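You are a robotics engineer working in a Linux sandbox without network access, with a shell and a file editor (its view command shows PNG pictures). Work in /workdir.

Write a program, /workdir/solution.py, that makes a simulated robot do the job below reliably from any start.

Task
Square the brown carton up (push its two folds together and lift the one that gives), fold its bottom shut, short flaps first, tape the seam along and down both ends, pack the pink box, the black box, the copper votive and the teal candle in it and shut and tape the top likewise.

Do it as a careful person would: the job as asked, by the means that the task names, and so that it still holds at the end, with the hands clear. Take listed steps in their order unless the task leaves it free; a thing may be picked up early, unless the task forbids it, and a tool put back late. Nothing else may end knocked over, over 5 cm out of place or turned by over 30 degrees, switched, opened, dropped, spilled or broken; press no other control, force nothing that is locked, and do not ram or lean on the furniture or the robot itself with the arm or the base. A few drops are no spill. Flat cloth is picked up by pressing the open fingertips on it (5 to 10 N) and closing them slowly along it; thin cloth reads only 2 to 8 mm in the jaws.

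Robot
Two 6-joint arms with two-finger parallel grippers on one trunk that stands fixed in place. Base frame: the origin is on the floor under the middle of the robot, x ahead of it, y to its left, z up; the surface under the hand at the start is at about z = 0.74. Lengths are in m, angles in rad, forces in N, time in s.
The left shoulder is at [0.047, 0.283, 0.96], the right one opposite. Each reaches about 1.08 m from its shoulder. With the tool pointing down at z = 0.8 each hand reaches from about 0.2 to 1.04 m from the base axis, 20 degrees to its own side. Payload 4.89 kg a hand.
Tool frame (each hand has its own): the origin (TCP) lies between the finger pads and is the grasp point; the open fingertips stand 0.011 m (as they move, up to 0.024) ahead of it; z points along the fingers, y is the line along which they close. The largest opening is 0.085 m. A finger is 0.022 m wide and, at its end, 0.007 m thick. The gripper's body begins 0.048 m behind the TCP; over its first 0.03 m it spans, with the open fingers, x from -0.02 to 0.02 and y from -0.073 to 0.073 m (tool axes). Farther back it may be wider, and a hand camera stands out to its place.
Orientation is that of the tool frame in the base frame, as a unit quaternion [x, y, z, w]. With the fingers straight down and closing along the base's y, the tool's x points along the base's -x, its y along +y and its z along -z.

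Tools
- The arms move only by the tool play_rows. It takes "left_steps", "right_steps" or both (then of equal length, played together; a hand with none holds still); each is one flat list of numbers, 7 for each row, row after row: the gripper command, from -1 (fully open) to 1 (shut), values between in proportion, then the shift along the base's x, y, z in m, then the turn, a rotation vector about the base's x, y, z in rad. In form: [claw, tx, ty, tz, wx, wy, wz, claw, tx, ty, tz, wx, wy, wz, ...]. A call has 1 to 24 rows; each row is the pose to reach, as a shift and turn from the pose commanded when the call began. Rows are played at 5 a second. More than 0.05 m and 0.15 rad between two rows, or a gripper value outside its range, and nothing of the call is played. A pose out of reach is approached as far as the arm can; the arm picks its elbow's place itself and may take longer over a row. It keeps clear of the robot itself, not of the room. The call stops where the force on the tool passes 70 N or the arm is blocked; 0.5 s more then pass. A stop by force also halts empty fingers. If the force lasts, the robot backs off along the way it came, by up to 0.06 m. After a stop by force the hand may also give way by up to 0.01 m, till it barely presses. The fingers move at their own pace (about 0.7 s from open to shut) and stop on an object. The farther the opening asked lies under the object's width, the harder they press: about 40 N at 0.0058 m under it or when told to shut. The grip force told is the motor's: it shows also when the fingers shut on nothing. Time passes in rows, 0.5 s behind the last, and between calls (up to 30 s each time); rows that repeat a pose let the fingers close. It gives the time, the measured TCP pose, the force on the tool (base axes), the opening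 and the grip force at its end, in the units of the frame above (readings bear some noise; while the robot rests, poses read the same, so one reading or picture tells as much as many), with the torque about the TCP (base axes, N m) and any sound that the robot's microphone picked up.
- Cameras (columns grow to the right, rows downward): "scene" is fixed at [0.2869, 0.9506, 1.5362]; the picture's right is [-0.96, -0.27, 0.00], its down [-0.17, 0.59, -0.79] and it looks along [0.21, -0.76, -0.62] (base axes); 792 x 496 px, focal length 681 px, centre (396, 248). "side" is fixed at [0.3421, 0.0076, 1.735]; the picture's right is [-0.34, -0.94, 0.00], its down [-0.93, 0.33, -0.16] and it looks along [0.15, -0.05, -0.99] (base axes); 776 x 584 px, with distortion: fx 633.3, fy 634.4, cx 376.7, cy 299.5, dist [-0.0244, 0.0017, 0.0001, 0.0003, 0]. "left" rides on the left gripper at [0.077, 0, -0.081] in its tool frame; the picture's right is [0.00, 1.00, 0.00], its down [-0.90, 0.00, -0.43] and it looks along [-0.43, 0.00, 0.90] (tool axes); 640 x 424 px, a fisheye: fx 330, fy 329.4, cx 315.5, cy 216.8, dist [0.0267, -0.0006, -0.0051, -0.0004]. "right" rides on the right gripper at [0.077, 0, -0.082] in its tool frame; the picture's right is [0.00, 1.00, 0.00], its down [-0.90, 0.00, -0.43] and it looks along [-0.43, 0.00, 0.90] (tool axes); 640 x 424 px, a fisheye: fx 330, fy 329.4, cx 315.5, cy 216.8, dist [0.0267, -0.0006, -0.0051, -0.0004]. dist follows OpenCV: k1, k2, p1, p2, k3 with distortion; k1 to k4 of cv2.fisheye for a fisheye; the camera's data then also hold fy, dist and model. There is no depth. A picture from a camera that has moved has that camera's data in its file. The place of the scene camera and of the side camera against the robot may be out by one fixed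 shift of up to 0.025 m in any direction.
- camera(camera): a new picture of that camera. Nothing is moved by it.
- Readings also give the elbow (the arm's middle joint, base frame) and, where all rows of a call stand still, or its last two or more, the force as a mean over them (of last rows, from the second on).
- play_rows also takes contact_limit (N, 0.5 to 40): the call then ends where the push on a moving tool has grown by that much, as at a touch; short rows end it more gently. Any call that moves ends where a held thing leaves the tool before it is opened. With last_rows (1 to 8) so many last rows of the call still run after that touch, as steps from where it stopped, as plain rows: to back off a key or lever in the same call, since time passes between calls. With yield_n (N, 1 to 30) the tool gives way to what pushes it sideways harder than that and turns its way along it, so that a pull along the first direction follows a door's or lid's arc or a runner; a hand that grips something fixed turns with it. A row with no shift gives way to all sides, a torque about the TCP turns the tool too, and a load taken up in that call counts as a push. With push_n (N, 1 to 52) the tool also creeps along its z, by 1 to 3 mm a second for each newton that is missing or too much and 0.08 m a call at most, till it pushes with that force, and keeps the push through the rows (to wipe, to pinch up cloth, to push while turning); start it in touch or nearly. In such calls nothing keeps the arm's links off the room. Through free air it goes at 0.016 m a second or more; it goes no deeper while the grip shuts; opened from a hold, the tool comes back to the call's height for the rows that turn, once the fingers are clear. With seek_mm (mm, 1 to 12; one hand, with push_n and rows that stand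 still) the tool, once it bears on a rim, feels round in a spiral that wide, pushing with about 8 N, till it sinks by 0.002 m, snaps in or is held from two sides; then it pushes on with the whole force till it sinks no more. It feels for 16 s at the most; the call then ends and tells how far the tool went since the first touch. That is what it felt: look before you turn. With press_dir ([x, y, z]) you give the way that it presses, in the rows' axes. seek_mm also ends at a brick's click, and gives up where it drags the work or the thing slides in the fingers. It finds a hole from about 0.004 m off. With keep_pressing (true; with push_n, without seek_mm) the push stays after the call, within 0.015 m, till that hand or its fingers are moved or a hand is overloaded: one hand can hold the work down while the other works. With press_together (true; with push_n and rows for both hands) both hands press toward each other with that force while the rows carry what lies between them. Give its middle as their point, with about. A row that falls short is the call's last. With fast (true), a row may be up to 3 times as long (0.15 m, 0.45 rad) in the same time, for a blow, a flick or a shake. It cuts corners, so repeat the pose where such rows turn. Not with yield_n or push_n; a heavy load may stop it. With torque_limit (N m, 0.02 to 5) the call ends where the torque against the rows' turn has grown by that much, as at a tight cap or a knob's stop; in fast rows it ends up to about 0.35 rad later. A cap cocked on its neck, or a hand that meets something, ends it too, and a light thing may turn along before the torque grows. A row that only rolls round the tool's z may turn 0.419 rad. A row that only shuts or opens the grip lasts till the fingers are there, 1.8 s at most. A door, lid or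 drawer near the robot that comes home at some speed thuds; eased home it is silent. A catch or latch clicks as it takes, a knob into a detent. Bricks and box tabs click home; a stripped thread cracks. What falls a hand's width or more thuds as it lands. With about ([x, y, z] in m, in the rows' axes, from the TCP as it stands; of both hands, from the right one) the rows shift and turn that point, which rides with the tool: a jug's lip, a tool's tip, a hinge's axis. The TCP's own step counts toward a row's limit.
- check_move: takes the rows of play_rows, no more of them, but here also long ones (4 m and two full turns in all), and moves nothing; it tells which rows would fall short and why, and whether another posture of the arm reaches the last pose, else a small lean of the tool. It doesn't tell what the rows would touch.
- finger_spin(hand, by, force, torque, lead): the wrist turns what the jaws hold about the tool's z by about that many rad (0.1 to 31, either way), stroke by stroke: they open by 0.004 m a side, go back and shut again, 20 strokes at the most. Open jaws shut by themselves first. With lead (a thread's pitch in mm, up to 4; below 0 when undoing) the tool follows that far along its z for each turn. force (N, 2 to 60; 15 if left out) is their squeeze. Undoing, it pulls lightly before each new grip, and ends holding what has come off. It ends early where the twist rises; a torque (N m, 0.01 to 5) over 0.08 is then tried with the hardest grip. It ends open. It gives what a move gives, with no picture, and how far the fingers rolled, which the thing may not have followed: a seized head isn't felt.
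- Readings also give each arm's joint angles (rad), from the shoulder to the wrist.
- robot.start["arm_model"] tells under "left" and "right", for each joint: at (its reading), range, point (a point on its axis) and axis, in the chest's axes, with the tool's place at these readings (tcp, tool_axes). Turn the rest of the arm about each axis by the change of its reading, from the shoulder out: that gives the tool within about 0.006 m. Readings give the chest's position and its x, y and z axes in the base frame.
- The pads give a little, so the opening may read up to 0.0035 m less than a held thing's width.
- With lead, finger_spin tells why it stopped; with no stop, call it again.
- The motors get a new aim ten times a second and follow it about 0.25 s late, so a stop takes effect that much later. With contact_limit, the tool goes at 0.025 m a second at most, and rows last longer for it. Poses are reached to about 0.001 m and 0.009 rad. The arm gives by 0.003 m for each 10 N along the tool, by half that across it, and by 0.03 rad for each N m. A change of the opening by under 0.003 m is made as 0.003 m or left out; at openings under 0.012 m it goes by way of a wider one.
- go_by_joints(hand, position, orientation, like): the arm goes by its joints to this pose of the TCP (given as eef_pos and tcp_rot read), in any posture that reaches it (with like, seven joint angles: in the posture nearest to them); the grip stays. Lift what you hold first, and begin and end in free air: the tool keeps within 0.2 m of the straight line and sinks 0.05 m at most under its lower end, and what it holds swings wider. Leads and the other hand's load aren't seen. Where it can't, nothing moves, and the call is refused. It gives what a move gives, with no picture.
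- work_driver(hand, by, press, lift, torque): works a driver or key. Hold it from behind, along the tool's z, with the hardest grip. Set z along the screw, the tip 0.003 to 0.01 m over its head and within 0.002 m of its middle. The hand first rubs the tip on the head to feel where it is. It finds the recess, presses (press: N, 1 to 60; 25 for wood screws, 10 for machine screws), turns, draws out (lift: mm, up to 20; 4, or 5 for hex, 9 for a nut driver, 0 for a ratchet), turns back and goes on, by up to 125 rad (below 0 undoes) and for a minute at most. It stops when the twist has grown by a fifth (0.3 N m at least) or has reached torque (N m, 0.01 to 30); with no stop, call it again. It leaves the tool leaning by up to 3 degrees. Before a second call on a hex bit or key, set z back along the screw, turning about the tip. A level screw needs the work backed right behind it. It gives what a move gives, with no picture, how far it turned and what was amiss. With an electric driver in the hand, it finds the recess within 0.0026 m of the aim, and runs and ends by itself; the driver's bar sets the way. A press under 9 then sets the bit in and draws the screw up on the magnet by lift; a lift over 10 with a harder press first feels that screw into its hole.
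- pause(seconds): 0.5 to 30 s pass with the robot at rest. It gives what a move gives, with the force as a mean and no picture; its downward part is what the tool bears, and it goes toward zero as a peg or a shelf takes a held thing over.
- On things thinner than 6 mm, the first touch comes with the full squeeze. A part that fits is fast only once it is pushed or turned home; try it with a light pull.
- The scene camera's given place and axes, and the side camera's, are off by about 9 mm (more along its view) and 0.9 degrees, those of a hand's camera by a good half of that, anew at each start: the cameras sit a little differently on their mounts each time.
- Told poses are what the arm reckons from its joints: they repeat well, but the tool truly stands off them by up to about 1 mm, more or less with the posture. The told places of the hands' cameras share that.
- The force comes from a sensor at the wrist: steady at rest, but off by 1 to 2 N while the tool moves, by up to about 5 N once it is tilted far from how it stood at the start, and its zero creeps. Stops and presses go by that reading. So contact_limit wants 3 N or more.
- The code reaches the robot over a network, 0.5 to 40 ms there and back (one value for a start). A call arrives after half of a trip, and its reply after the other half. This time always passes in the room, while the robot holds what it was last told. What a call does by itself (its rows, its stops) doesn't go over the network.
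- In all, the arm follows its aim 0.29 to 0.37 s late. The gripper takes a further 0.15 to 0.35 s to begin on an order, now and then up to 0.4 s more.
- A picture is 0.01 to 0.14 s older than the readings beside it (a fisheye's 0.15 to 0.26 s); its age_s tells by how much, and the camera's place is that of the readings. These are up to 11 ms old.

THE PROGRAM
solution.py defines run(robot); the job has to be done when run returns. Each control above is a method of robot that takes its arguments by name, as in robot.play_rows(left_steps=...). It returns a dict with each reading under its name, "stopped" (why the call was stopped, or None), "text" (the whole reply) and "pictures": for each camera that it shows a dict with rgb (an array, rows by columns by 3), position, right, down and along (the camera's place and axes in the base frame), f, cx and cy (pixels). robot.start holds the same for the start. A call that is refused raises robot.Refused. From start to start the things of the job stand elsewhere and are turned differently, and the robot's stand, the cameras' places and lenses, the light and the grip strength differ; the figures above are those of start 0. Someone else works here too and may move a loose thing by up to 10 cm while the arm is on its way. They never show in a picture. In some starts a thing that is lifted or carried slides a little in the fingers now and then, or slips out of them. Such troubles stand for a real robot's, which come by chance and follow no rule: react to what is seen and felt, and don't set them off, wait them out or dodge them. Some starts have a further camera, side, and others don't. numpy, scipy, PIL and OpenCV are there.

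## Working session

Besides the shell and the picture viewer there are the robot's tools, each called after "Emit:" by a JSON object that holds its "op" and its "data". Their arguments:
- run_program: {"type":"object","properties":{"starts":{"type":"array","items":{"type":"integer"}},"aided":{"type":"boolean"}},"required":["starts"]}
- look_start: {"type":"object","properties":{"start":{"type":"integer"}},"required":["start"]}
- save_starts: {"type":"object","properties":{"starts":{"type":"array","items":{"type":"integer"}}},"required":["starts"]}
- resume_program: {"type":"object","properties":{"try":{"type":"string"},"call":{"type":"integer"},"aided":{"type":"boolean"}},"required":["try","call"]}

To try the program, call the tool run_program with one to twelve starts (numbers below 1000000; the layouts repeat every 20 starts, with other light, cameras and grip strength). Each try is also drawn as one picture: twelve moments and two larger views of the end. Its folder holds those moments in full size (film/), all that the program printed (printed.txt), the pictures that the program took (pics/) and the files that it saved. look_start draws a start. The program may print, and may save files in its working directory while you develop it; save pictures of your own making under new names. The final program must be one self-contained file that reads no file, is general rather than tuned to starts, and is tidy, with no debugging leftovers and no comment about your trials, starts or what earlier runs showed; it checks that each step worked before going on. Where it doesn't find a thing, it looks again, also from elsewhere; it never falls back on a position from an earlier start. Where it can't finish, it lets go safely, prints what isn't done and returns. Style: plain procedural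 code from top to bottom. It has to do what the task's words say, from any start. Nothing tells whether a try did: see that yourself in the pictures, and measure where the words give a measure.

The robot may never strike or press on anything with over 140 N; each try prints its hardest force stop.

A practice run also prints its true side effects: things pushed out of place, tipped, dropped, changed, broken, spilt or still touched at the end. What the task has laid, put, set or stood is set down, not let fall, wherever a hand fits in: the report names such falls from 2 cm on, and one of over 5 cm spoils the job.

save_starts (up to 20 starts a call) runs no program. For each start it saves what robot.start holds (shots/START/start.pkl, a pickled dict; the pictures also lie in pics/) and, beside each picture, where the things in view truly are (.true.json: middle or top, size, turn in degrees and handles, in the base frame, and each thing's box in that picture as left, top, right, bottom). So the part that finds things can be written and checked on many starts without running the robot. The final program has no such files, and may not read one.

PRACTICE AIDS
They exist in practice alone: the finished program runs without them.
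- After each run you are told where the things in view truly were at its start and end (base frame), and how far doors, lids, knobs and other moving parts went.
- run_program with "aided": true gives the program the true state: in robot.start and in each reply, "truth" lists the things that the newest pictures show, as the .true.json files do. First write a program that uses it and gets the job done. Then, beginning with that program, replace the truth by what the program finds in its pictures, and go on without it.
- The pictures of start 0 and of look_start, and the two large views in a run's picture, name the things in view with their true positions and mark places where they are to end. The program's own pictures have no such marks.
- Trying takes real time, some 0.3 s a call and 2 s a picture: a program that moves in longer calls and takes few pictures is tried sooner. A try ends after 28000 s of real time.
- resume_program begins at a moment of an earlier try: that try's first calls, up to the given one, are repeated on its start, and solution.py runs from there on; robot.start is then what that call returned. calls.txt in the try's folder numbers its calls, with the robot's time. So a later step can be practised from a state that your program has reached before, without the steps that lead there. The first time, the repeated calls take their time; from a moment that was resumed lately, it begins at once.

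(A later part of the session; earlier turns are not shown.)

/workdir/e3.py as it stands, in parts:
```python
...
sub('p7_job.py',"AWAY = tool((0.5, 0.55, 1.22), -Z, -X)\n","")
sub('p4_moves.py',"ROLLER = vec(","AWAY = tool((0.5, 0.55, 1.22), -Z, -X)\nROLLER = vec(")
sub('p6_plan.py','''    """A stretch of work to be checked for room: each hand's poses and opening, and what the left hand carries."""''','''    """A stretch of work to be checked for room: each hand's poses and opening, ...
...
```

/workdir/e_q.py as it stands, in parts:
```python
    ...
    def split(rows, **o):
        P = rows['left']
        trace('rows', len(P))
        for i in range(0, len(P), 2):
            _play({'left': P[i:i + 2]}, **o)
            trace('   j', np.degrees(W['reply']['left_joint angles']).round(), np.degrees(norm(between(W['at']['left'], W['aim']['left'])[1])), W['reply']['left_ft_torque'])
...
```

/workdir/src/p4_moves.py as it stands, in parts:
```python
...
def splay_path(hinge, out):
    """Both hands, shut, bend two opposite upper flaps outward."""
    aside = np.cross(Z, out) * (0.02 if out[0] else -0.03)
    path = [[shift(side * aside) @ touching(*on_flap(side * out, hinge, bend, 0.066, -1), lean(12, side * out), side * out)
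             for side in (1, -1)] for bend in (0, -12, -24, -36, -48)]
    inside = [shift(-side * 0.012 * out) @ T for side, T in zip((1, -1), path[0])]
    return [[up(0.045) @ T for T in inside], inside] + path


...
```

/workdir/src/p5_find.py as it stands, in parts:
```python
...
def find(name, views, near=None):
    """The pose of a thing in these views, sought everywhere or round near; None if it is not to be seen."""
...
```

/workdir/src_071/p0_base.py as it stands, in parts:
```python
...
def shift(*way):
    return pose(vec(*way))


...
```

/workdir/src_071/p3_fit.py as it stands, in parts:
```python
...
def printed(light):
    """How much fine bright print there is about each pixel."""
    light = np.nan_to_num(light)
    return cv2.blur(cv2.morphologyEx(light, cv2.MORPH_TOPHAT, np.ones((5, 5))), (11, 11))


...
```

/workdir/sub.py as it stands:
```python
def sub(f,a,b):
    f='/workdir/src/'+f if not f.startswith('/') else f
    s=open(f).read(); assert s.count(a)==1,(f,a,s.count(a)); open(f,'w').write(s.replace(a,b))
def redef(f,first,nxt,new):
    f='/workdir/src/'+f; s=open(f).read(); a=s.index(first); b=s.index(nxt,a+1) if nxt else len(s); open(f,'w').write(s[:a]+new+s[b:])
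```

```bash
cd /workdir && python3 - <<'E'
from sub import *
sub('p4_moves.py','shift(-side * 0.012 * out)','shift(-side * 0.02 * out)')
E
cat ev; python3 - <<'E'
import glob,re
n=0
for d in sorted(glob.glob('/workdir/runs/0[4-7]*')):
    try: L=open(d+'/log.txt').read().split('\n')
    except: continue
    step=None
    for i,l in enumerate(L):
        if '=====' in l: step=l.split()[2]
        if 'gun slant' in l: n+=1
        if step in('4','9') and 'held thing left' in l:
            print(d[14:],step,l[:60].strip(),'|',l[l.find('stopped'):][:60],'|',re.findall('heard.*',l+L[i+1]+L[i+2])[:1],'|',open(d+'/printed.txt').read().strip().split('\n')[-1][:70])
print(n)
E
```

```text
#!/bin/bash
# ev RUN: unusual events per start
for d in runs/$1*; do python3 - $d <<'P'
import sys,re
d=sys.argv[1]; o=[]; step=0; cnt={}
for l in open(d+'/log.txt'):
    m=re.match(r' *([\d.]+) (.*)',l)
    if not m: continue
    t,r=m.groups(); t=t.split('.')[0]
    if r.startswith('====='): step=int(r.split()[1]); continue
    if r.startswith('near, top'): cnt[step]=cnt.get(step,0)+1
    if 'tape heard' in r and 'False' in r: o.append('%s s%d %s'%(t,step,r))
    if re.match('drag|centre|Traceback',r): o.append('%s s%d %s'%(t,step,r[:30]))
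    if r.startswith('slide') and float(r.split()[1])>.03: o.append('%s %s'%(t,r))
    if r.startswith('set down') and not (-0.006<float(r.split()[-1])<0.003): o.append('%s s%d set down %s'%(t,step,r.split()[-1]))
    for k,n in (('held thing left','LEFT'),('out of reach','REACH'),('thud','THUD'),('blocked','BLOCK'),('70 N','FORCE'),('passed','FORCE')):
        if k in r and r.startswith('   .') and not (step==1 and n=='LEFT' and ' o50 ' in r+' '): o.append('%s s%d %s'%(t,step,n))
print(d.split('start')[1],cnt,'; '.join(o)[:400])
P
done
043_start102 9 559.6    . l[462, 518, 840] F[0.0, -1.1, 0.0] o60 r[636, -4 | stopped in row 3 (left hand): the held thing left the tool;  | [] | FAILED 9 exp SystemExit() t=696
045_start102 4 299.2    . l[422, 433, 819] F[-0.5, -1.0, 0.0] o0 r[503, -2 | stopped in row 9 (left hand): the held thing left the tool;  | [] | FAILED 4 tape its bottom Stuck('lowering the tape gun: stopped in row 
045_start102 4 <run_path>.Stuck: lowering the tape gun: stopped in row 9 (l | stopped in row 9 (left hand): the held thing left the tool;  | [] | FAILED 4 tape its bottom Stuck('lowering the tape gun: stopped in row 
047_start109 9 891.0    . l[722, 275, 988] F[-0.8, 0.1, -1.6] o0 r[524, 21 | stopped in row 6 (left hand): the held thing left the tool;  | ['heard: thud | stopped in row 6 (left hand): the held thing left the tool; the commanded pose is now the measured one 895.7    . l[400, 175, 1010] F[-1.1, 0.1, -1.6] o0 r[524, 21, 868] F[0.2, -2.7, 6.9] o60g2  898.3    . l[422, 108, 1011] F[-0.9, 0.2, -1.9] o0 r[524, 21, 868] F[0.3, -2.3, 6.6] o60g3 '] | done 9 t=1087
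049_start102 4 215.7    . l[420, 342, 1000] F[-0.2, -0.4, 0.1] o0 r[564, 7 | stopped in row 8 (left hand): the held thing left the tool;  | ['heard: thud | stopped in row 8 (left hand): the held thing left the tool; the commanded pose is now the measured one 218.2    . l[463, 357, 1085] F[-1.0, -0.6, -0.3] o0 r[564, 79, 946] F[-1.3, -2.1, 7.0] o61  220.2    . l[462, 357, 1086] F[-0.8, -0.9, -0.3] o60 r[564, 79, 946] F[-1.3, -2.3, 7.4] o61 '] | done 9 t=908
053_start119 9 707.3    . l[368, 268, 956] F[-2.3, 0.6, -0.6] o0 r[509, 64 | stopped in row 11 (left hand): the held thing left the tool; | [] | FAILED 9 tape its top Stuck('the tape gun could not be picked up') t=7
054_start122 4 314.6    . l[604, 590, 1141] F[-0.5, 0.4, -0.2] o60 r[564, | stopped in row 1 (right hand): the held thing left the tool; | [] | FAILED 4 tape its bottom Stuck('the gun is not to be found') t=312
054_start123 4 390.1    . l[862, 557, 1102] F[-0.6, -0.2, 0.2] o61 r[605, | stopped in row 1 (right hand): the held thing left the tool; | [] | FAILED 4 tape its bottom Stuck('the gun is not to be found') t=388
054_start124 4 257.9    . l[568, 553, 1142] F[-0.3, -0.1, 0.0] o60 r[502, | stopped in row 1 (right hand): the held thing left the tool; | [] | FAILED 4 tape its bottom Stuck('the gun is not to be found') t=255
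056_start119 9 720.5    . l[365, 328, 934] F[-1.3, 0.5, 0.3] o0 r[509, 67, | stopped in row 6 (left hand): the held thing left the tool;  | [] | done 9 t=913
060_start139 4 275.2    . l[375, 203, 1087] F[-0.7, -1.1, 2.0] o0 r[505, 6 | stopped in row 19 (left hand): the held thing left the tool; | ['heard: thud | stopped in row 19 (left hand): the held thing left the tool; the commanded pose is now the measured one 277.0    . l[374, 204, 1173] F[-1.2, -1.6, 1.6] o0 r[505, 60, 947] F[-2.7, -1.3, 7.6] o60  279.2    . l[375, 203, 1172] F[-0.7, -1.0, 2.4] o60 r[505, 60, 947] F[-2.4, -1.0, 7.1] o60 '] | done 9 t=862
067_start409 9 942.8    . l[824, 284, 893] F[-2.1, 0.1, -0.9] o0 r[461, -1 | stopped in row 6 (left hand): the held thing left the tool;  | [] | FAILED 9 tape its top Stuck('the tape does not hold') t=1208
067_start416 4 476.6    . l[361, 352, 852] F[0.2, 0.0, 0.2] o20 r[432, -10 | stopped in row 9 (left hand): the held thing left the tool;  | [] | FAILED 9 tape its top Stuck('the tape does not hold') t=1507
067_start416 9 1303.0    . l[364, 312, 939] F[1.2, 0.4, 0.2] o0 r[426, -95, | stopped in row 22 (left hand): the held thing left the tool; | [] | FAILED 9 tape its top Stuck('the tape does not hold') t=1507
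071_start301 4 331.2    . l[554, 452, 869] F[1.4, 0.7, -0.3] o0 r[541, -92 | stopped in row 6 (left hand): the held thing left the tool;  | [] | done 9 t=876
071_start301 9 688.7    . l[548, 409, 926] F[1.0, 0.8, 0.3] o0 r[597, 44, | stopped in row 3 (left hand): the held thing left the tool;  | [] | done 9 t=876
071_start417 4 325.8    . l[510, 369, 943] F[-0.5, 1.2, -0.1] o0 r[488, -8 | stopped in row 10 (left hand): the held thing left the tool; | ['heard: thud | stopped in row 10 (left hand): the held thing left the tool; the commanded pose is now the measured one 328.1    . l[510, 369, 943] F[-0.6, 1.0, 0.2] o60 r[488, -87, 1026] F[0.5, -0.7, 0.9] o0  329.5    . l[494, 369, 1040] F[-0.2, 0.7, -0.3] o60 r[488, -87, 1026] F[0.1, 0.0, 0.3] o0 '] | done 9 t=809
071_start418 4 201.2    . l[461, 241, 1006] F[-0.3, -1.9, -0.2] o0 r[545, | stopped in row 13 (left hand): the held thing left the tool; | [] | FAILED 4 tape its bottom Stuck('the gun is not to be found') t=256
071_start418 4 258.6    . l[688, 539, 1141] F[-0.1, 0.4, 0.1] o60 r[545, 1 | stopped in row 1 (right hand): the held thing left the tool; | [] | FAILED 4 tape its bottom Stuck('the gun is not to be found') t=256
072_start503 4 427.0    . l[942, 354, 877] F[-1.0, 0.1, 0.3] o12 r[579, -9 | stopped in row 6 (left hand): the held thing left the tool;  | [] | FAILED 9 tape its top Stuck('the tape does not hold') t=1370
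072_start503 9 769.9    . l[848, 325, 970] F[-0.4, 0.4, -0.1] o0 r[620, 49 | stopped in row 6 (left hand): the held thing left the tool;  | ['heard: thud | stopped in row 6 (left hand): the held thing left the tool; the commanded pose is now the measured one 772.4    . l[891, 339, 1055] F[-0.9, 0.2, -0.4] o0 r[620, 49, 868] F[-0.9, -3.2, 6.2] o61g2  774.4    . l[890, 339, 1055] F[-1.2, 0.3, -0.3] o60 r[620, 49, 868] F[-0.7, -3.1, 6.4] o61g2 '] | FAILED 9 tape its top Stuck('the tape does not hold') t=1370
072_start504 4 200.4    . l[356, 170, 1087] F[2.6, -0.8, 0.6] o0 r[477, 16 | stopped in row 19 (left hand): the held thing left the tool; | ['heard: thud | stopped in row 19 (left hand): the held thing left the tool; the commanded pose is now the measured one 202.3    . l[356, 169, 1173] F[2.3, -1.5, 1.0] o0 r[477, 16, 947] F[-2.4, 0.4, 5.2] o61  204.6    . l[356, 169, 1173] F[2.4, -1.5, 0.8] o60 r[477, 16, 947] F[-2.5, 0.4, 5.3] o61 '] | FAILED 9 tape its top Stuck('the tape does not hold') t=1336
324
```

```bash
cd /workdir && EXP=e_w2.py ./mk 9
```

```text
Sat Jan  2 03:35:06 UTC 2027
```

Emit:
{"op": "run_program", "data": {"starts": [600,601,602,605,606,607,608,612,613,614,615,611], "aided": true}}

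```text
start 600: the program ran to its end; ended at 799 s after 355 calls; force stops 0; side effects: none; picture: runs/074_start600/film.png
truly, at the start (base frame, m): pink box middle [0.465, -0.274, 0.763], turned 117.0 degrees; brown carton inside top [0.5, 0.16, 0.823], turned -90.0 degrees; black box middle [0.645, -0.255, 0.757], turned 0.0 degrees; copper votive middle [0.512, -0.15, 0.771], turned 135.0 degrees; teal candle middle [0.559, -0.283, 0.773], turned 24.0 degrees; brown carton left wall middle [0.545, 0.185, 0.748], turned to 2.0 degrees (shut 90.0, open 0.0); brown carton left bottom flap middle [0.458, 0.185, 0.748], turned to 0.0 degrees (shut 90.0, open 0.0); brown carton front bottom flap middle [0.454, 0.16, 0.742], turned to 0.0 degrees (shut 90.0, open 0.0); brown carton left top flap middle [0.632, 0.185, 0.748], turned to 0.0 degrees (shut 90.0, open 0.0); brown carton front top flap middle [0.636, 0.16, 0.742], turned to 0.0 degrees (shut 90.0, open 0.0); brown carton back wall middle [0.545, 0.0, 0.751], turned to 178.0 degrees (shut 90.0, open 0.0); red tape gun middle [0.549, 0.374, 0.769], turned 10.0 degrees; brown carton back bottom flap middle [0.454, 0.0, 0.751], turned to 0.0 degrees (shut 90.0, open 0.0); brown carton back top flap middle [0.636, 0.0, 0.751], turned to 0.0 degrees (shut 90.0, open 0.0); video lamp switch middle [0.8, -0.502, 1.033], slid to 0.008 (shut 0.0, open 0.008); brown carton right wall middle [0.545, -0.025, 0.745], turned to 2.0 degrees (shut 90.0, open 0.0)
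truly, at the end (base frame, m): brown carton middle [0.488, 0.141, 0.792], turned 14.0 degrees; pink box middle [0.54, 0.098, 0.77], turned -76.0 degrees; brown carton inside top [0.508, 0.062, 0.748], turned 14.0 degrees; black box middle [0.485, 0.023, 0.764], turned -76.0 degrees; copper votive middle [0.56, 0.026, 0.778], turned 92.0 degrees; teal candle middle [0.464, 0.098, 0.78], turned 131.0 degrees; brown carton right top flap middle [0.575, 0.077, 0.839], turned to 89.9 degrees (shut 90.0, open 0.0); brown carton right wall middle [0.614, 0.088, 0.792], turned to 87.6 degrees (shut 90.0, open 0.0); brown carton back top flap middle [0.524, 0.023, 0.843], turned to 90.2 degrees (shut 90.0, open 0.0); brown carton front top flap middle [0.498, 0.102, 0.843], turned to 90.0 degrees (shut 90.0, open 0.0); brown carton back wall middle [0.534, -0.016, 0.792], turned to 92.4 degrees (shut 90.0, open 0.0); brown carton back bottom flap middle [0.524, 0.023, 0.742], turned to 90.0 degrees (shut 90.0, open 0.0); brown carton front bottom flap middle [0.498, 0.102, 0.742], turned to 90.0 degrees (shut 90.0, open 0.0); brown carton left top flap middle [0.446, 0.048, 0.839], turned to 89.9 degrees (shut 90.0, open 0.0); carton leaflet middle [0.884, 0.08, 0.873], turned -90.0 degrees; brown carton left bottom flap middle [0.446, 0.048, 0.745], turned to 89.7 degrees (shut 90.0, open 0.0)
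truly, parts that move: brown carton left wall turns from 90 (shut) to 0 (open) degrees: 2 at the start, 2 to 135 on the way, 87.6 at the end; brown carton left bottom flap turns from 90 (shut) to 0 (open) degrees: 0 at the start, -0.6 to 91.2 on the way, 89.7 at the end; brown carton front bottom flap turns from 90 (shut) to 0 (open) degrees: 0 at the start, 0 to 90.3 on the way, 90 at the end; brown carton left top flap turns from 90 (shut) to 0 (open) degrees: 0 at the start, -44.9 to 90.4 on the way, 89.9 at the end; brown carton front top flap turns from 90 (shut) to 0 (open) degrees: 0 at the start, -39.9 to 90.3 on the way, 90 at the end; brown carton back wall turns from 90 (shut) to 0 (open) degrees: 178 at the start, 45 to 178 on the way, 92.4 at the end; brown carton back bottom flap turns from 90 (shut) to 0 (open) degrees: 0 at the start, 0 to 90.3 on the way, 90 at the end; brown carton back top flap turns from 90 (shut) to 0 (open) degrees: 0 at the start, -48.3 to 90.3 on the way, 90.2 at the end
done 9 t=799

start 601: the program ran to its end; ended at 941 s after 437 calls; force stops 0; side effects: none; picture: runs/074_start601/film.png
truly, at the start (base frame, m): pink box middle [0.548, -0.093, 0.763], turned -123.0 degrees; brown carton inside top [0.572, 0.257, 0.823], turned -100.0 degrees; black box middle [0.68, -0.137, 0.757], turned -122.0 degrees; copper votive middle [0.75, -0.015, 0.771], turned 84.0 degrees; teal candle middle [0.431, -0.127, 0.773], turned 147.0 degrees; video lamp switch middle [0.8, -0.402, 1.033], slid to 0.008 (shut 0.0, open 0.008); brown carton left bottom flap middle [0.534, 0.289, 0.748], turned to 0.0 degrees (shut 90.0, open 0.0); brown carton front bottom flap middle [0.526, 0.265, 0.742], turned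 to 0.0 degrees (shut 90.0, open 0.0); red tape gun middle [0.607, 0.477, 0.769], turned 10.0 degrees; brown carton left wall middle [0.621, 0.274, 0.748], turned to 2.0 degrees (shut 90.0, open 0.0); brown carton left top flap middle [0.707, 0.259, 0.748], turned to 0.0 degrees (shut 90.0, open 0.0); brown carton front top flap middle [0.706, 0.234, 0.742], turned to 0.0 degrees (shut 90.0, open 0.0); brown carton right top flap middle [0.67, 0.052, 0.745], turned to -0.0 degrees (shut 90.0, open 0.0); brown carton back bottom flap middle [0.499, 0.108, 0.751], turned to 0.0 degrees (shut 90.0, open 0.0); brown carton back top flap middle [0.679, 0.076, 0.751], turned to 0.0 degrees (shut 90.0, open 0.0); brown carton right wall middle [0.584, 0.067, 0.745], turned to 2.0 degrees (shut 90.0, open 0.0)
truly, at the end (base frame, m): brown carton middle [0.506, 0.113, 0.792], turned 10.0 degrees; pink box middle [0.556, 0.068, 0.77], turned -80.0 degrees; brown carton inside top [0.52, 0.032, 0.748], turned 10.0 degrees; black box middle [0.496, -0.001, 0.764], turned -80.0 degrees; copper votive middle [0.571, -0.005, 0.778], turned -41.0 degrees; teal candle middle [0.48, 0.073, 0.78], turned -113.0 degrees; brown carton right top flap middle [0.589, 0.043, 0.839], turned to 89.9 degrees (shut 90.0, open 0.0); brown carton right wall middle [0.629, 0.052, 0.792], turned to 87.6 degrees (shut 90.0, open 0.0); brown carton back top flap middle [0.534, -0.007, 0.843], turned to 90.2 degrees (shut 90.0, open 0.0); brown carton front top flap middle [0.513, 0.073, 0.843], turned to 90.1 degrees (shut 90.0, open 0.0); brown carton back wall middle [0.541, -0.047, 0.792], turned to 92.4 degrees (shut 90.0, open 0.0); brown carton back bottom flap middle [0.534, -0.007, 0.742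], turned to 90.0 degrees (shut 90.0, open 0.0); brown carton front bottom flap middle [0.513, 0.073, 0.742], turned to 90.0 degrees (shut 90.0, open 0.0); brown carton left top flap middle [0.458, 0.023, 0.839], turned to 89.9 degrees (shut 90.0, open 0.0); brown carton left bottom flap middle [0.458, 0.023, 0.745], turned to 89.7 degrees (shut 90.0, open 0.0); brown carton left wall middle [0.418, 0.014, 0.792], turned to 87.6 degrees (shut 90.0, open 0.0)
truly, parts that move: video lamp switch slides from 0 (shut) to 8 (open) mm: 8 at the start, 8 to 8 on the way, 8 at the end; brown carton left bottom flap turns from 90 (shut) to 0 (open) degrees: 0 at the start, -0.1 to 92.2 on the way, 89.7 at the end; brown carton front bottom flap turns from 90 (shut) to 0 (open) degrees: 0 at the start, 0 to 90.3 on the way, 90 at the end; brown carton left wall turns from 90 (shut) to 0 (open) degrees: 2 at the start, 2 to 135 on the way, 87.6 at the end; brown carton left top flap turns from 90 (shut) to 0 (open) degrees: 0 at the start, -47.3 to 90.5 on the way, 89.9 at the end; brown carton front top flap turns from 90 (shut) to 0 (open) degrees: 0 at the start, -44.5 to 90.3 on the way, 90.1 at the end; brown carton right top flap turns from 90 (shut) to 0 (open) degrees: -0 at the start, -45.1 to 90 on the way, 89.9 at the end; brown carton back bottom flap turns from 90 (shut) to 0 (open) degrees: 0 at the start, 0 to 90.3 on the way, 90 at the end
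done 9 t=940

start 602: the program ran to its end; ended at 736 s after 338 calls; force stops 0; side effects: none; picture: runs/074_start602/film.png
truly, at the start (base frame, m): brown carton middle [0.486, 0.236, 0.742], turned -76.0 degrees; pink box middle [0.396, -0.12, 0.763], turned -102.0 degrees; brown carton inside top [0.443, 0.225, 0.823], turned -76.0 degrees; black box middle [0.608, -0.044, 0.757], turned 19.0 degrees; copper votive middle [0.309, -0.079, 0.771], turned 149.0 degrees; teal candle middle [0.306, -0.25, 0.773], turned 167.0 degrees; carton leaflet middle [0.82, 0.023, 0.873], turned -88.0 degrees; red tape gun middle [0.473, 0.454, 0.769], turned 3.0 degrees; brown carton right wall middle [0.531, 0.056, 0.745], turned to 2.0 degrees (shut 90.0, open 0.0); brown carton right top flap middle [0.616, 0.078, 0.745], turned to -0.0 degrees (shut 90.0, open 0.0); brown carton back wall middle [0.525, 0.081, 0.751], turned to 178.0 degrees (shut 90.0, open 0.0); brown carton back top flap middle [0.613, 0.103, 0.751], turned to 0.0 degrees (shut 90.0, open 0.0); brown carton right bottom flap middle [0.446, 0.035, 0.745], turned to -0.0 degrees (shut 90.0, open 0.0); brown carton left top flap middle [0.565, 0.281, 0.748], turned to 0.0 degrees (shut 90.0, open 0.0); brown carton back bottom flap middle [0.436, 0.058, 0.751], turned to 0.0 degrees (shut 90.0, open 0.0); brown carton left wall middle [0.48, 0.26, 0.748], turned to 2.0 degrees (shut 90.0, open 0.0)
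truly, at the end (base frame, m): brown carton middle [0.466, 0.145, 0.792], turned 22.0 degrees; pink box middle [0.523, 0.112, 0.77], turned -67.0 degrees; brown carton inside top [0.497, 0.07, 0.748], turned 22.0 degrees; black box middle [0.479, 0.028, 0.764], turned -67.0 degrees; copper votive middle [0.555, 0.04, 0.778], turned 52.0 degrees; teal candle middle [0.448, 0.099, 0.78], turned -36.0 degrees; brown carton right top flap middle [0.562, 0.095, 0.839], turned to 89.9 degrees (shut 90.0, open 0.0); brown carton right wall middle [0.599, 0.111, 0.792], turned to 87.6 degrees (shut 90.0, open 0.0); brown carton back top flap middle [0.519, 0.034, 0.843], turned to 90.2 degrees (shut 90.0, open 0.0); brown carton front top flap middle [0.482, 0.108, 0.843], turned to 90.2 degrees (shut 90.0, open 0.0); brown carton back wall middle [0.534, -0.004, 0.792], turned to 92.4 degrees (shut 90.0, open 0.0); brown carton back bottom flap middle [0.519, 0.034, 0.742], turned to 90.0 degrees (shut 90.0, open 0.0); brown carton front bottom flap middle [0.482, 0.108, 0.742], turned to 90.0 degrees (shut 90.0, open 0.0); brown carton left top flap middle [0.438, 0.047, 0.839], turned to 89.9 degrees (shut 90.0, open 0.0); carton leaflet middle [0.82, 0.023, 0.873], turned -88.0 degrees; brown carton left bottom flap middle [0.438, 0.047, 0.745], turned to 89.7 degrees (shut 90.0, open 0.0)
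truly, parts that move: brown carton right wall turns from 90 (shut) to 0 (open) degrees: 2 at the start, 2 to 90.2 on the way, 87.6 at the end; brown carton right top flap turns from 90 (shut) to 0 (open) degrees: -0 at the start, -45.5 to 90 on the way, 89.9 at the end; brown carton back wall turns from 90 (shut) to 0 (open) degrees: 178 at the start, 45 to 178 on the way, 92.4 at the end; brown carton back top flap turns from 90 (shut) to 0 (open) degrees: 0 at the start, -44.4 to 90.3 on the way, 90.2 at the end; brown carton right bottom flap turns from 90 (shut) to 0 (open) degrees: -0 at the start, -0.4 to 92 on the way, 89.7 at the end; brown carton left top flap turns from 90 (shut) to 0 (open) degrees: 0 at the start, -45.8 to 90.5 on the way, 89.9 at the end; brown carton back bottom flap turns from 90 (shut) to 0 (open) degrees: 0 at the start, 0 to 90.3 on the way, 90 at the end; brown carton left wall turns from 90 (shut) to 0 (open) degrees: 2 at the start, 2 to 135 on the way, 87.6 at the end
done 9 t=736

start 605: the program ran to its end; ended at 813 s after 363 calls; force stops 0; side effects: none; picture: runs/074_start605/film.png
truly, at the start (base frame, m): pink box middle [0.611, -0.085, 0.763], turned -166.0 degrees; brown carton inside top [0.45, 0.26, 0.823], turned -90.0 degrees; black box middle [0.465, -0.051, 0.757], turned 179.0 degrees; copper votive middle [0.5, -0.142, 0.771], turned -64.0 degrees; teal candle middle [0.411, -0.194, 0.773], turned -132.0 degrees; brown carton left wall middle [0.495, 0.285, 0.748], turned to 2.0 degrees (shut 90.0, open 0.0); brown carton left bottom flap middle [0.408, 0.285, 0.748], turned to 0.0 degrees (shut 90.0, open 0.0); red tape gun middle [0.499, 0.474, 0.769], turned 10.0 degrees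; brown carton left top flap middle [0.582, 0.285, 0.748], turned to 0.0 degrees (shut 90.0, open 0.0); brown carton front bottom flap middle [0.404, 0.26, 0.742], turned to 0.0 degrees (shut 90.0, open 0.0); brown carton front top flap middle [0.586, 0.26, 0.742], turned to 0.0 degrees (shut 90.0, open 0.0); brown carton right top flap middle [0.582, 0.075, 0.745], turned to -0.0 degrees (shut 90.0, open 0.0); brown carton right wall middle [0.495, 0.075, 0.745], turned to 2.0 degrees (shut 90.0, open 0.0); brown carton back top flap middle [0.586, 0.1, 0.751], turned to 0.0 degrees (shut 90.0, open 0.0); brown carton back wall middle [0.495, 0.1, 0.751], turned to 178.0 degrees (shut 90.0, open 0.0); brown carton back bottom flap middle [0.404, 0.1, 0.751], turned to 0.0 degrees (shut 90.0, open 0.0)
truly, at the end (base frame, m): brown carton middle [0.471, 0.177, 0.792], turned 20.0 degrees; pink box middle [0.528, 0.139, 0.77], turned 110.0 degrees; brown carton inside top [0.499, 0.1, 0.748], turned 20.0 degrees; black box middle [0.481, 0.059, 0.764], turned 110.0 degrees; copper votive middle [0.557, 0.066, 0.778], turned -148.0 degrees; teal candle middle [0.452, 0.132, 0.78], turned -37.0 degrees; brown carton right top flap middle [0.565, 0.122, 0.839], turned to 89.9 degrees (shut 90.0, open 0.0); brown carton right wall middle [0.603, 0.137, 0.792], turned to 87.7 degrees (shut 90.0, open 0.0); brown carton back top flap middle [0.519, 0.063, 0.843], turned to 90.2 degrees (shut 90.0, open 0.0); brown carton front top flap middle [0.485, 0.138, 0.843], turned to 90.2 degrees (shut 90.0, open 0.0); brown carton back wall middle [0.533, 0.025, 0.792], turned to 92.3 degrees (shut 90.0, open 0.0); brown carton back bottom flap middle [0.519, 0.063, 0.742],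 turned to 90.0 degrees (shut 90.0, open 0.0); carton leaflet middle [0.834, 0.18, 0.873], turned -90.0 degrees; brown carton front bottom flap middle [0.485, 0.138, 0.742], turned to 90.0 degrees (shut 90.0, open 0.0); brown carton left top flap middle [0.44, 0.08, 0.839], turned to 89.9 degrees (shut 90.0, open 0.0); brown carton left bottom flap middle [0.44, 0.08, 0.745], turned to 89.7 degrees (shut 90.0, open 0.0)
truly, parts that move: brown carton left wall turns from 90 (shut) to 0 (open) degrees: 2 at the start, 2 to 135 on the way, 87.7 at the end; brown carton left bottom flap turns from 90 (shut) to 0 (open) degrees: 0 at the start, -0.3 to 92.8 on the way, 89.7 at the end; brown carton left top flap turns from 90 (shut) to 0 (open) degrees: 0 at the start, -44.9 to 90.5 on the way, 89.9 at the end; brown carton front bottom flap turns from 90 (shut) to 0 (open) degrees: 0 at the start, 0 to 90.3 on the way, 90 at the end; brown carton front top flap turns from 90 (shut) to 0 (open) degrees: 0 at the start, -42.2 to 90.3 on the way, 90.2 at the end; brown carton right top flap turns from 90 (shut) to 0 (open) degrees: -0 at the start, -46.6 to 90 on the way, 89.9 at the end; brown carton right wall turns from 90 (shut) to 0 (open) degrees: 2 at the start, 2 to 135 on the way, 87.7 at the end; brown carton back top flap turns from 90 (shut) to 0 (open) degrees: 0 at the start, -48.5 to 90.3 on the way, 90.2 at the end
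done 9 t=812

start 606: the program ran to its end; ended at 821 s after 376 calls; force stops 0; side effects: none; picture: runs/074_start606/film.png
truly, at the start (base frame, m): brown carton middle [0.48, 0.146, 0.742], turned -82.0 degrees; pink box middle [0.304, -0.066, 0.763], turned -15.0 degrees; brown carton inside top [0.436, 0.14, 0.823], turned -82.0 degrees; black box middle [0.707, -0.158, 0.757], turned -140.0 degrees; copper votive middle [0.47, -0.175, 0.771], turned -53.0 degrees; teal candle middle [0.388, -0.171, 0.773], turned 112.0 degrees; carton leaflet middle [0.755, 0.272, 0.873], turned -95.0 degrees; video lamp middle [0.641, -0.5, 0.513], turned 90.0 degrees; brown carton left top flap middle [0.563, 0.183, 0.748], turned to 0.0 degrees (shut 90.0, open 0.0); brown carton front top flap middle [0.571, 0.159, 0.742], turned to 0.0 degrees (shut 90.0, open 0.0); brown carton left wall middle [0.477, 0.171, 0.748], turned to 2.0 degrees (shut 90.0, open 0.0); brown carton left bottom flap middle [0.39, 0.159, 0.748], turned to 0.0 degrees (shut 90.0, open 0.0); brown carton right top flap middle [0.593, -0.025, 0.745], turned to -0.0 degrees (shut 90.0, open 0.0); brown carton front bottom flap middle [0.39, 0.133, 0.742], turned to 0.0 degrees (shut 90.0, open 0.0); brown carton right wall middle [0.507, -0.037, 0.745], turned to 2.0 degrees (shut 90.0, open 0.0); brown carton back top flap middle [0.593, 0.001, 0.751], turned to 0.0 degrees (shut 90.0, open 0.0)
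truly, at the end (base frame, m): brown carton middle [0.376, 0.096, 0.792], turned 16.0 degrees; pink box middle [0.429, 0.058, 0.77], turned 106.0 degrees; brown carton inside top [0.399, 0.017, 0.748], turned 16.0 degrees; black box middle [0.376, -0.019, 0.764], turned 106.0 degrees; copper votive middle [0.452, -0.015, 0.778], turned -142.0 degrees; teal candle middle [0.353, 0.055, 0.78], turned -111.0 degrees; brown carton right top flap middle [0.466, 0.034, 0.839], turned to 89.9 degrees (shut 90.0, open 0.0); brown carton right wall middle [0.505, 0.047, 0.792], turned to 87.6 degrees (shut 90.0, open 0.0); brown carton back top flap middle [0.416, -0.021, 0.843], turned to 90.2 degrees (shut 90.0, open 0.0); brown carton front top flap middle [0.387, 0.057, 0.843], turned to 90.2 degrees (shut 90.0, open 0.0); brown carton back wall middle [0.427, -0.06, 0.792], turned to 92.4 degrees (shut 90.0, open 0.0); brown carton back bottom flap middle [0.416, -0.021, 0.742], turned to 90.0 degrees (shut 90.0, open 0.0); brown carton front bottom flap middle [0.387, 0.057, 0.742], turned to 90.0 degrees (shut 90.0, open 0.0); brown carton left top flap middle [0.338, 0.002, 0.839], turned to 89.9 degrees (shut 90.0, open 0.0); brown carton left bottom flap middle [0.338, 0.002, 0.745], turned to 89.7 degrees (shut 90.0, open 0.0); brown carton left wall middle [0.299, -0.011, 0.792], turned to 87.6 degrees (shut 90.0, open 0.0)
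truly, parts that move: brown carton left top flap turns from 90 (shut) to 0 (open) degrees: 0 at the start, -45.3 to 90.4 on the way, 89.9 at the end; brown carton front top flap turns from 90 (shut) to 0 (open) degrees: 0 at the start, -44.7 to 90.3 on the way, 90.2 at the end; brown carton left wall turns from 90 (shut) to 0 (open) degrees: 2 at the start, 2 to 135 on the way, 87.6 at the end; brown carton left bottom flap turns from 90 (shut) to 0 (open) degrees: 0 at the start, -0.5 to 92.7 on the way, 89.7 at the end; brown carton right top flap turns from 90 (shut) to 0 (open) degrees: -0 at the start, -46.9 to 90 on the way, 89.9 at the end; brown carton front bottom flap turns from 90 (shut) to 0 (open) degrees: 0 at the start, 0 to 90.3 on the way, 90 at the end; brown carton right wall turns from 90 (shut) to 0 (open) degrees: 2 at the start, 2 to 90.1 on the way, 87.6 at the end; brown carton back top flap turns from 90 (shut) to 0 (open) degrees: 0 at the start, -45.8 to 90.3 on the way, 90.2 at the end
done 9 t=821

start 607: the program ran to its end; ended at 799 s after 359 calls; force stops 0; side effects: none; picture: runs/074_start607/film.png
truly, at the start (base frame, m): pink box middle [0.69, -0.16, 0.763], turned 61.0 degrees; brown carton inside top [0.474, 0.165, 0.823], turned -82.0 degrees; black box middle [0.519, -0.198, 0.757], turned 173.0 degrees; copper votive middle [0.383, -0.11, 0.771], turned -23.0 degrees; teal candle middle [0.543, -0.12, 0.773], turned 170.0 degrees; brown carton left wall middle [0.514, 0.196, 0.748], turned to 2.0 degrees (shut 90.0, open 0.0); brown carton left top flap middle [0.601, 0.208, 0.748], turned to 0.0 degrees (shut 90.0, open 0.0); brown carton left bottom flap middle [0.428, 0.184, 0.748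], turned to 0.0 degrees (shut 90.0, open 0.0); brown carton front top flap middle [0.608, 0.184, 0.742], turned to 0.0 degrees (shut 90.0, open 0.0); brown carton right bottom flap middle [0.457, -0.024, 0.745], turned to -0.0 degrees (shut 90.0, open 0.0); brown carton back wall middle [0.54, 0.013, 0.751], turned to 178.0 degrees (shut 90.0, open 0.0); brown carton front bottom flap middle [0.428, 0.158, 0.742], turned to 0.0 degrees (shut 90.0, open 0.0); brown carton back bottom flap middle [0.45, 0.0, 0.751], turned to 0.0 degrees (shut 90.0, open 0.0); brown carton back top flap middle [0.631, 0.026, 0.751], turned to 0.0 degrees (shut 90.0, open 0.0); red tape gun middle [0.525, 0.44, 0.769], turned 17.0 degrees; video lamp switch middle [0.75, -0.452, 1.033], slid to 0.008 (shut 0.0, open 0.008)
truly, at the end (base frame, m): brown carton middle [0.456, 0.14, 0.792], turned 19.0 degrees; pink box middle [0.511, 0.102, 0.77], turned 109.0 degrees; brown carton inside top [0.483, 0.063, 0.748], turned 19.0 degrees; black box middle [0.463, 0.024, 0.764], turned 109.0 degrees; copper votive middle [0.538, 0.031, 0.778], turned -122.0 degrees; teal candle middle [0.436, 0.095, 0.78], turned 115.0 degrees; brown carton right top flap middle [0.549, 0.084, 0.839], turned to 89.9 degrees (shut 90.0, open 0.0); brown carton right wall middle [0.587, 0.098, 0.792], turned to 87.6 degrees (shut 90.0, open 0.0); brown carton back top flap middle [0.502, 0.026, 0.843], turned to 90.2 degrees (shut 90.0, open 0.0); brown carton front top flap middle [0.469, 0.101, 0.843], turned to 90.2 degrees (shut 90.0, open 0.0); brown carton back wall middle [0.515, -0.013, 0.792], turned to 92.4 degrees (shut 90.0, open 0.0); brown carton back bottom flap middle [0.502, 0.026, 0.742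], turned to 90.0 degrees (shut 90.0, open 0.0); brown carton front bottom flap middle [0.469, 0.101, 0.742], turned to 90.0 degrees (shut 90.0, open 0.0); brown carton left top flap middle [0.422, 0.043, 0.839], turned to 89.9 degrees (shut 90.0, open 0.0); carton leaflet middle [0.841, 0.169, 0.873], turned -99.0 degrees; brown carton left bottom flap middle [0.422, 0.043, 0.745], turned to 89.7 degrees (shut 90.0, open 0.0)
truly, parts that move: brown carton left wall turns from 90 (shut) to 0 (open) degrees: 2 at the start, 2 to 135 on the way, 87.6 at the end; brown carton left top flap turns from 90 (shut) to 0 (open) degrees: 0 at the start, -42.4 to 91 on the way, 89.9 at the end; brown carton left bottom flap turns from 90 (shut) to 0 (open) degrees: 0 at the start, -0.1 to 92.2 on the way, 89.7 at the end; brown carton front top flap turns from 90 (shut) to 0 (open) degrees: 0 at the start, -44 to 90.3 on the way, 90.2 at the end; brown carton right bottom flap turns from 90 (shut) to 0 (open) degrees: -0 at the start, -0.2 to 92.9 on the way, 89.7 at the end; brown carton back wall turns from 90 (shut) to 0 (open) degrees: 178 at the start, 45 to 178 on the way, 92.4 at the end; brown carton front bottom flap turns from 90 (shut) to 0 (open) degrees: 0 at the start, 0 to 90.3 on the way, 90 at the end; brown carton back bottom flap turns from 90 (shut) to 0 (open) degrees: 0 at the start, 0 to 90.3 on the way, 90 at the end
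done 9 t=798

start 608: the program ran to its end; ended at 785 s after 355 calls; force stops 0; side effects: none; picture: runs/074_start608/film.png
truly, at the start (base frame, m): brown carton middle [0.445, 0.21, 0.742], turned -90.0 degrees; pink box middle [0.531, -0.113, 0.763], turned 18.0 degrees; brown carton inside top [0.4, 0.21, 0.823], turned -90.0 degrees; black box middle [0.521, -0.215, 0.757], turned -92.0 degrees; copper votive middle [0.287, -0.189, 0.771], turned 3.0 degrees; teal candle middle [0.637, -0.169, 0.773], turned -4.0 degrees; video lamp switch middle [0.7, -0.452, 1.033], slid to 0.008 (shut 0.0, open 0.008); red tape gun middle [0.449, 0.424, 0.769], turned 10.0 degrees; brown carton left top flap middle [0.532, 0.235, 0.748], turned to 0.0 degrees (shut 90.0, open 0.0); brown carton front top flap middle [0.536, 0.21, 0.742], turned to 0.0 degrees (shut 90.0, open 0.0); brown carton left wall middle [0.445, 0.235, 0.748], turned to 2.0 degrees (shut 90.0, open 0.0); carton leaflet middle [0.784, 0.13, 0.873], turned -90.0 degrees; brown carton left bottom flap middle [0.358, 0.235, 0.748], turned to 0.0 degrees (shut 90.0, open 0.0); brown carton front bottom flap middle [0.354, 0.21, 0.742], turned to 0.0 degrees (shut 90.0, open 0.0); brown carton right top flap middle [0.532, 0.025, 0.745], turned to -0.0 degrees (shut 90.0, open 0.0); brown carton back top flap middle [0.536, 0.05, 0.751], turned to 0.0 degrees (shut 90.0, open 0.0)
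truly, at the end (base frame, m): brown carton middle [0.419, 0.092, 0.792], turned 10.0 degrees; pink box middle [0.467, 0.047, 0.77], turned 100.0 degrees; brown carton inside top [0.433, 0.012, 0.748], turned 10.0 degrees; black box middle [0.407, -0.024, 0.764], turned 100.0 degrees; copper votive middle [0.483, -0.031, 0.778], turned -77.0 degrees; teal candle middle [0.391, 0.054, 0.78], turned 81.0 degrees; brown carton right top flap middle [0.501, 0.022, 0.839], turned to 89.9 degrees (shut 90.0, open 0.0); brown carton right wall middle [0.541, 0.03, 0.792], turned to 87.7 degrees (shut 90.0, open 0.0); brown carton back top flap middle [0.446, -0.028, 0.843], turned to 90.2 degrees (shut 90.0, open 0.0); brown carton front top flap middle [0.426, 0.052, 0.843], turned to 90.2 degrees (shut 90.0, open 0.0); brown carton back wall middle [0.453, -0.068, 0.792], turned to 92.3 degrees (shut 90.0, open 0.0); brown carton back bottom flap middle [0.446, -0.028, 0.742], turned to 90.0 degrees (shut 90.0, open 0.0); brown carton front bottom flap middle [0.426, 0.052, 0.742], turned to 90.0 degrees (shut 90.0, open 0.0); brown carton left top flap middle [0.37, 0.003, 0.839], turned to 89.9 degrees (shut 90.0, open 0.0); carton leaflet middle [0.784, 0.13, 0.873], turned -90.0 degrees; brown carton left bottom flap middle [0.37, 0.003, 0.745], turned to 89.7 degrees (shut 90.0, open 0.0)
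truly, parts that move: video lamp switch slides from 0 (shut) to 8 (open) mm: 8 at the start, 8 to 8 on the way, 8 at the end; brown carton left top flap turns from 90 (shut) to 0 (open) degrees: 0 at the start, -47.5 to 90 on the way, 89.9 at the end; brown carton front top flap turns from 90 (shut) to 0 (open) degrees: 0 at the start, -44.9 to 90.3 on the way, 90.2 at the end; brown carton left wall turns from 90 (shut) to 0 (open) degrees: 2 at the start, 2 to 135 on the way, 87.7 at the end; brown carton left bottom flap turns from 90 (shut) to 0 (open) degrees: 0 at the start, -0.2 to 92.1 on the way, 89.7 at the end; brown carton front bottom flap turns from 90 (shut) to 0 (open) degrees: 0 at the start, 0 to 90.3 on the way, 90 at the end; brown carton right top flap turns from 90 (shut) to 0 (open) degrees: -0 at the start, -43.9 to 90 on the way, 89.9 at the end; brown carton back top flap turns from 90 (shut) to 0 (open) degrees: 0 at the start, -45.5 to 90.3 on the way, 90.2 at the end
done 9 t=785

start 612: the program ran to its end; ended at 900 s after 402 calls; force stops 0; side effects: none; picture: runs/074_start612/film.png
truly, at the start (base frame, m): brown carton middle [0.471, 0.255, 0.742], turned -66.0 degrees; pink box middle [0.632, -0.01, 0.763], turned 23.0 degrees; brown carton inside top [0.431, 0.237, 0.823], turned -66.0 degrees; black box middle [0.755, 0.015, 0.757], turned 38.0 degrees; copper votive middle [0.46, -0.088, 0.771], turned 180.0 degrees; teal candle middle [0.609, -0.108, 0.773], turned -73.0 degrees; brown carton left top flap middle [0.541, 0.313, 0.748], turned to 0.0 degrees (shut 90.0, open 0.0); red tape gun middle [0.61, 0.554, 0.769], turned 8.0 degrees; brown carton front top flap middle [0.555, 0.291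, 0.742], turned to 0.0 degrees (shut 90.0, open 0.0); brown carton left wall middle [0.461, 0.278, 0.748], turned to 2.0 degrees (shut 90.0, open 0.0); brown carton right bottom flap middle [0.466, 0.05, 0.745], turned to -0.0 degrees (shut 90.0, open 0.0); video lamp switch middle [0.8, -0.352, 1.033], slid to 0.008 (shut 0.0, open 0.008); brown carton back bottom flap middle [0.452, 0.071, 0.751], turned to 0.0 degrees (shut 90.0, open 0.0); brown carton right wall middle [0.546, 0.085, 0.745], turned to 2.0 degrees (shut 90.0, open 0.0); brown carton back wall middle [0.536, 0.108, 0.751], turned to 178.0 degrees (shut 90.0, open 0.0); brown carton left bottom flap middle [0.381, 0.242, 0.748], turned to 0.0 degrees (shut 90.0, open 0.0)
truly, at the end (base frame, m): brown carton middle [0.468, 0.086, 0.792], turned 10.0 degrees; pink box middle [0.518, 0.04, 0.77], turned 100.0 degrees; brown carton inside top [0.483, 0.005, 0.748], turned 10.0 degrees; black box middle [0.456, -0.028, 0.764], turned -80.0 degrees; copper votive middle [0.532, -0.031, 0.778], turned 129.0 degrees; teal candle middle [0.441, 0.046, 0.78], turned -90.0 degrees; brown carton right top flap middle [0.551, 0.016, 0.839], turned to 89.9 degrees (shut 90.0, open 0.0); brown carton right wall middle [0.591, 0.025, 0.792], turned to 87.7 degrees (shut 90.0, open 0.0); brown carton back top flap middle [0.496, -0.034, 0.843], turned to 90.2 degrees (shut 90.0, open 0.0); brown carton front top flap middle [0.476, 0.046, 0.843], turned to 90.2 degrees (shut 90.0, open 0.0); brown carton back wall middle [0.503, -0.074, 0.792], turned to 92.3 degrees (shut 90.0, open 0.0); brown carton back bottom flap middle [0.496, -0.034, 0.742], turned to 90.0 degrees (shut 90.0, open 0.0); brown carton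 front bottom flap middle [0.476, 0.046, 0.742], turned to 90.0 degrees (shut 90.0, open 0.0); brown carton left top flap middle [0.42, -0.004, 0.839], turned to 89.9 degrees (shut 90.0, open 0.0); brown carton left bottom flap middle [0.42, -0.004, 0.745], turned to 89.7 degrees (shut 90.0, open 0.0); brown carton left wall middle [0.381, -0.013, 0.792], turned to 87.7 degrees (shut 90.0, open 0.0)
truly, parts that move: brown carton left top flap turns from 90 (shut) to 0 (open) degrees: 0 at the start, -39.2 to 90.3 on the way, 89.9 at the end; brown carton front top flap turns from 90 (shut) to 0 (open) degrees: 0 at the start, -45.8 to 90.3 on the way, 90.2 at the end; brown carton left wall turns from 90 (shut) to 0 (open) degrees: 2 at the start, 2 to 135 on the way, 87.7 at the end; brown carton right bottom flap turns from 90 (shut) to 0 (open) degrees: -0 at the start, -0.2 to 94.2 on the way, 89.7 at the end; video lamp switch slides from 0 (shut) to 8 (open) mm: 8 at the start, 8 to 8 on the way, 8 at the end; brown carton back bottom flap turns from 90 (shut) to 0 (open) degrees: 0 at the start, 0 to 90.3 on the way, 90 at the end; brown carton right wall turns from 90 (shut) to 0 (open) degrees: 2 at the start, 2 to 90.7 on the way, 87.7 at the end; brown carton back wall turns from 90 (shut) to 0 (open) degrees: 178 at the start, 45 to 178 on the way, 92.3 at the end
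done 9 t=900

start 613: the program ran to its end; ended at 802 s after 360 calls; force stops 0; side effects: none; picture: runs/074_start613/film.png
truly, at the start (base frame, m): brown carton middle [0.435, 0.209, 0.742], turned -98.0 degrees; pink box middle [0.363, -0.145, 0.763], turned 100.0 degrees; brown carton inside top [0.391, 0.216, 0.823], turned -98.0 degrees; black box middle [0.456, -0.171, 0.757], turned 153.0 degrees; copper votive middle [0.282, -0.101, 0.771], turned 170.0 degrees; teal candle middle [0.646, -0.05, 0.773], turned 29.0 degrees; red tape gun middle [0.517, 0.424, 0.769], turned -1.0 degrees; brown carton back top flap middle [0.502, 0.038, 0.751], turned to 0.0 degrees (shut 90.0, open 0.0); brown carton left top flap middle [0.525, 0.222, 0.748], turned to 0.0 degrees (shut 90.0, open 0.0); brown carton back wall middle [0.412, 0.051, 0.751], turned to 178.0 degrees (shut 90.0, open 0.0); brown carton left wall middle [0.438, 0.234, 0.748], turned to 2.0 degrees (shut 90.0, open 0.0); carton leaflet middle [0.812, 0.152, 0.873], turned -95.0 degrees; brown carton front top flap middle [0.525, 0.196, 0.742], turned to 0.0 degrees (shut 90.0, open 0.0); brown carton left bottom flap middle [0.352, 0.247, 0.748], turned to 0.0 degrees (shut 90.0, open 0.0); brown carton front bottom flap middle [0.344, 0.223, 0.742], turned to 0.0 degrees (shut 90.0, open 0.0); brown carton back bottom flap middle [0.321, 0.064, 0.751], turned to 0.0 degrees (shut 90.0, open 0.0)
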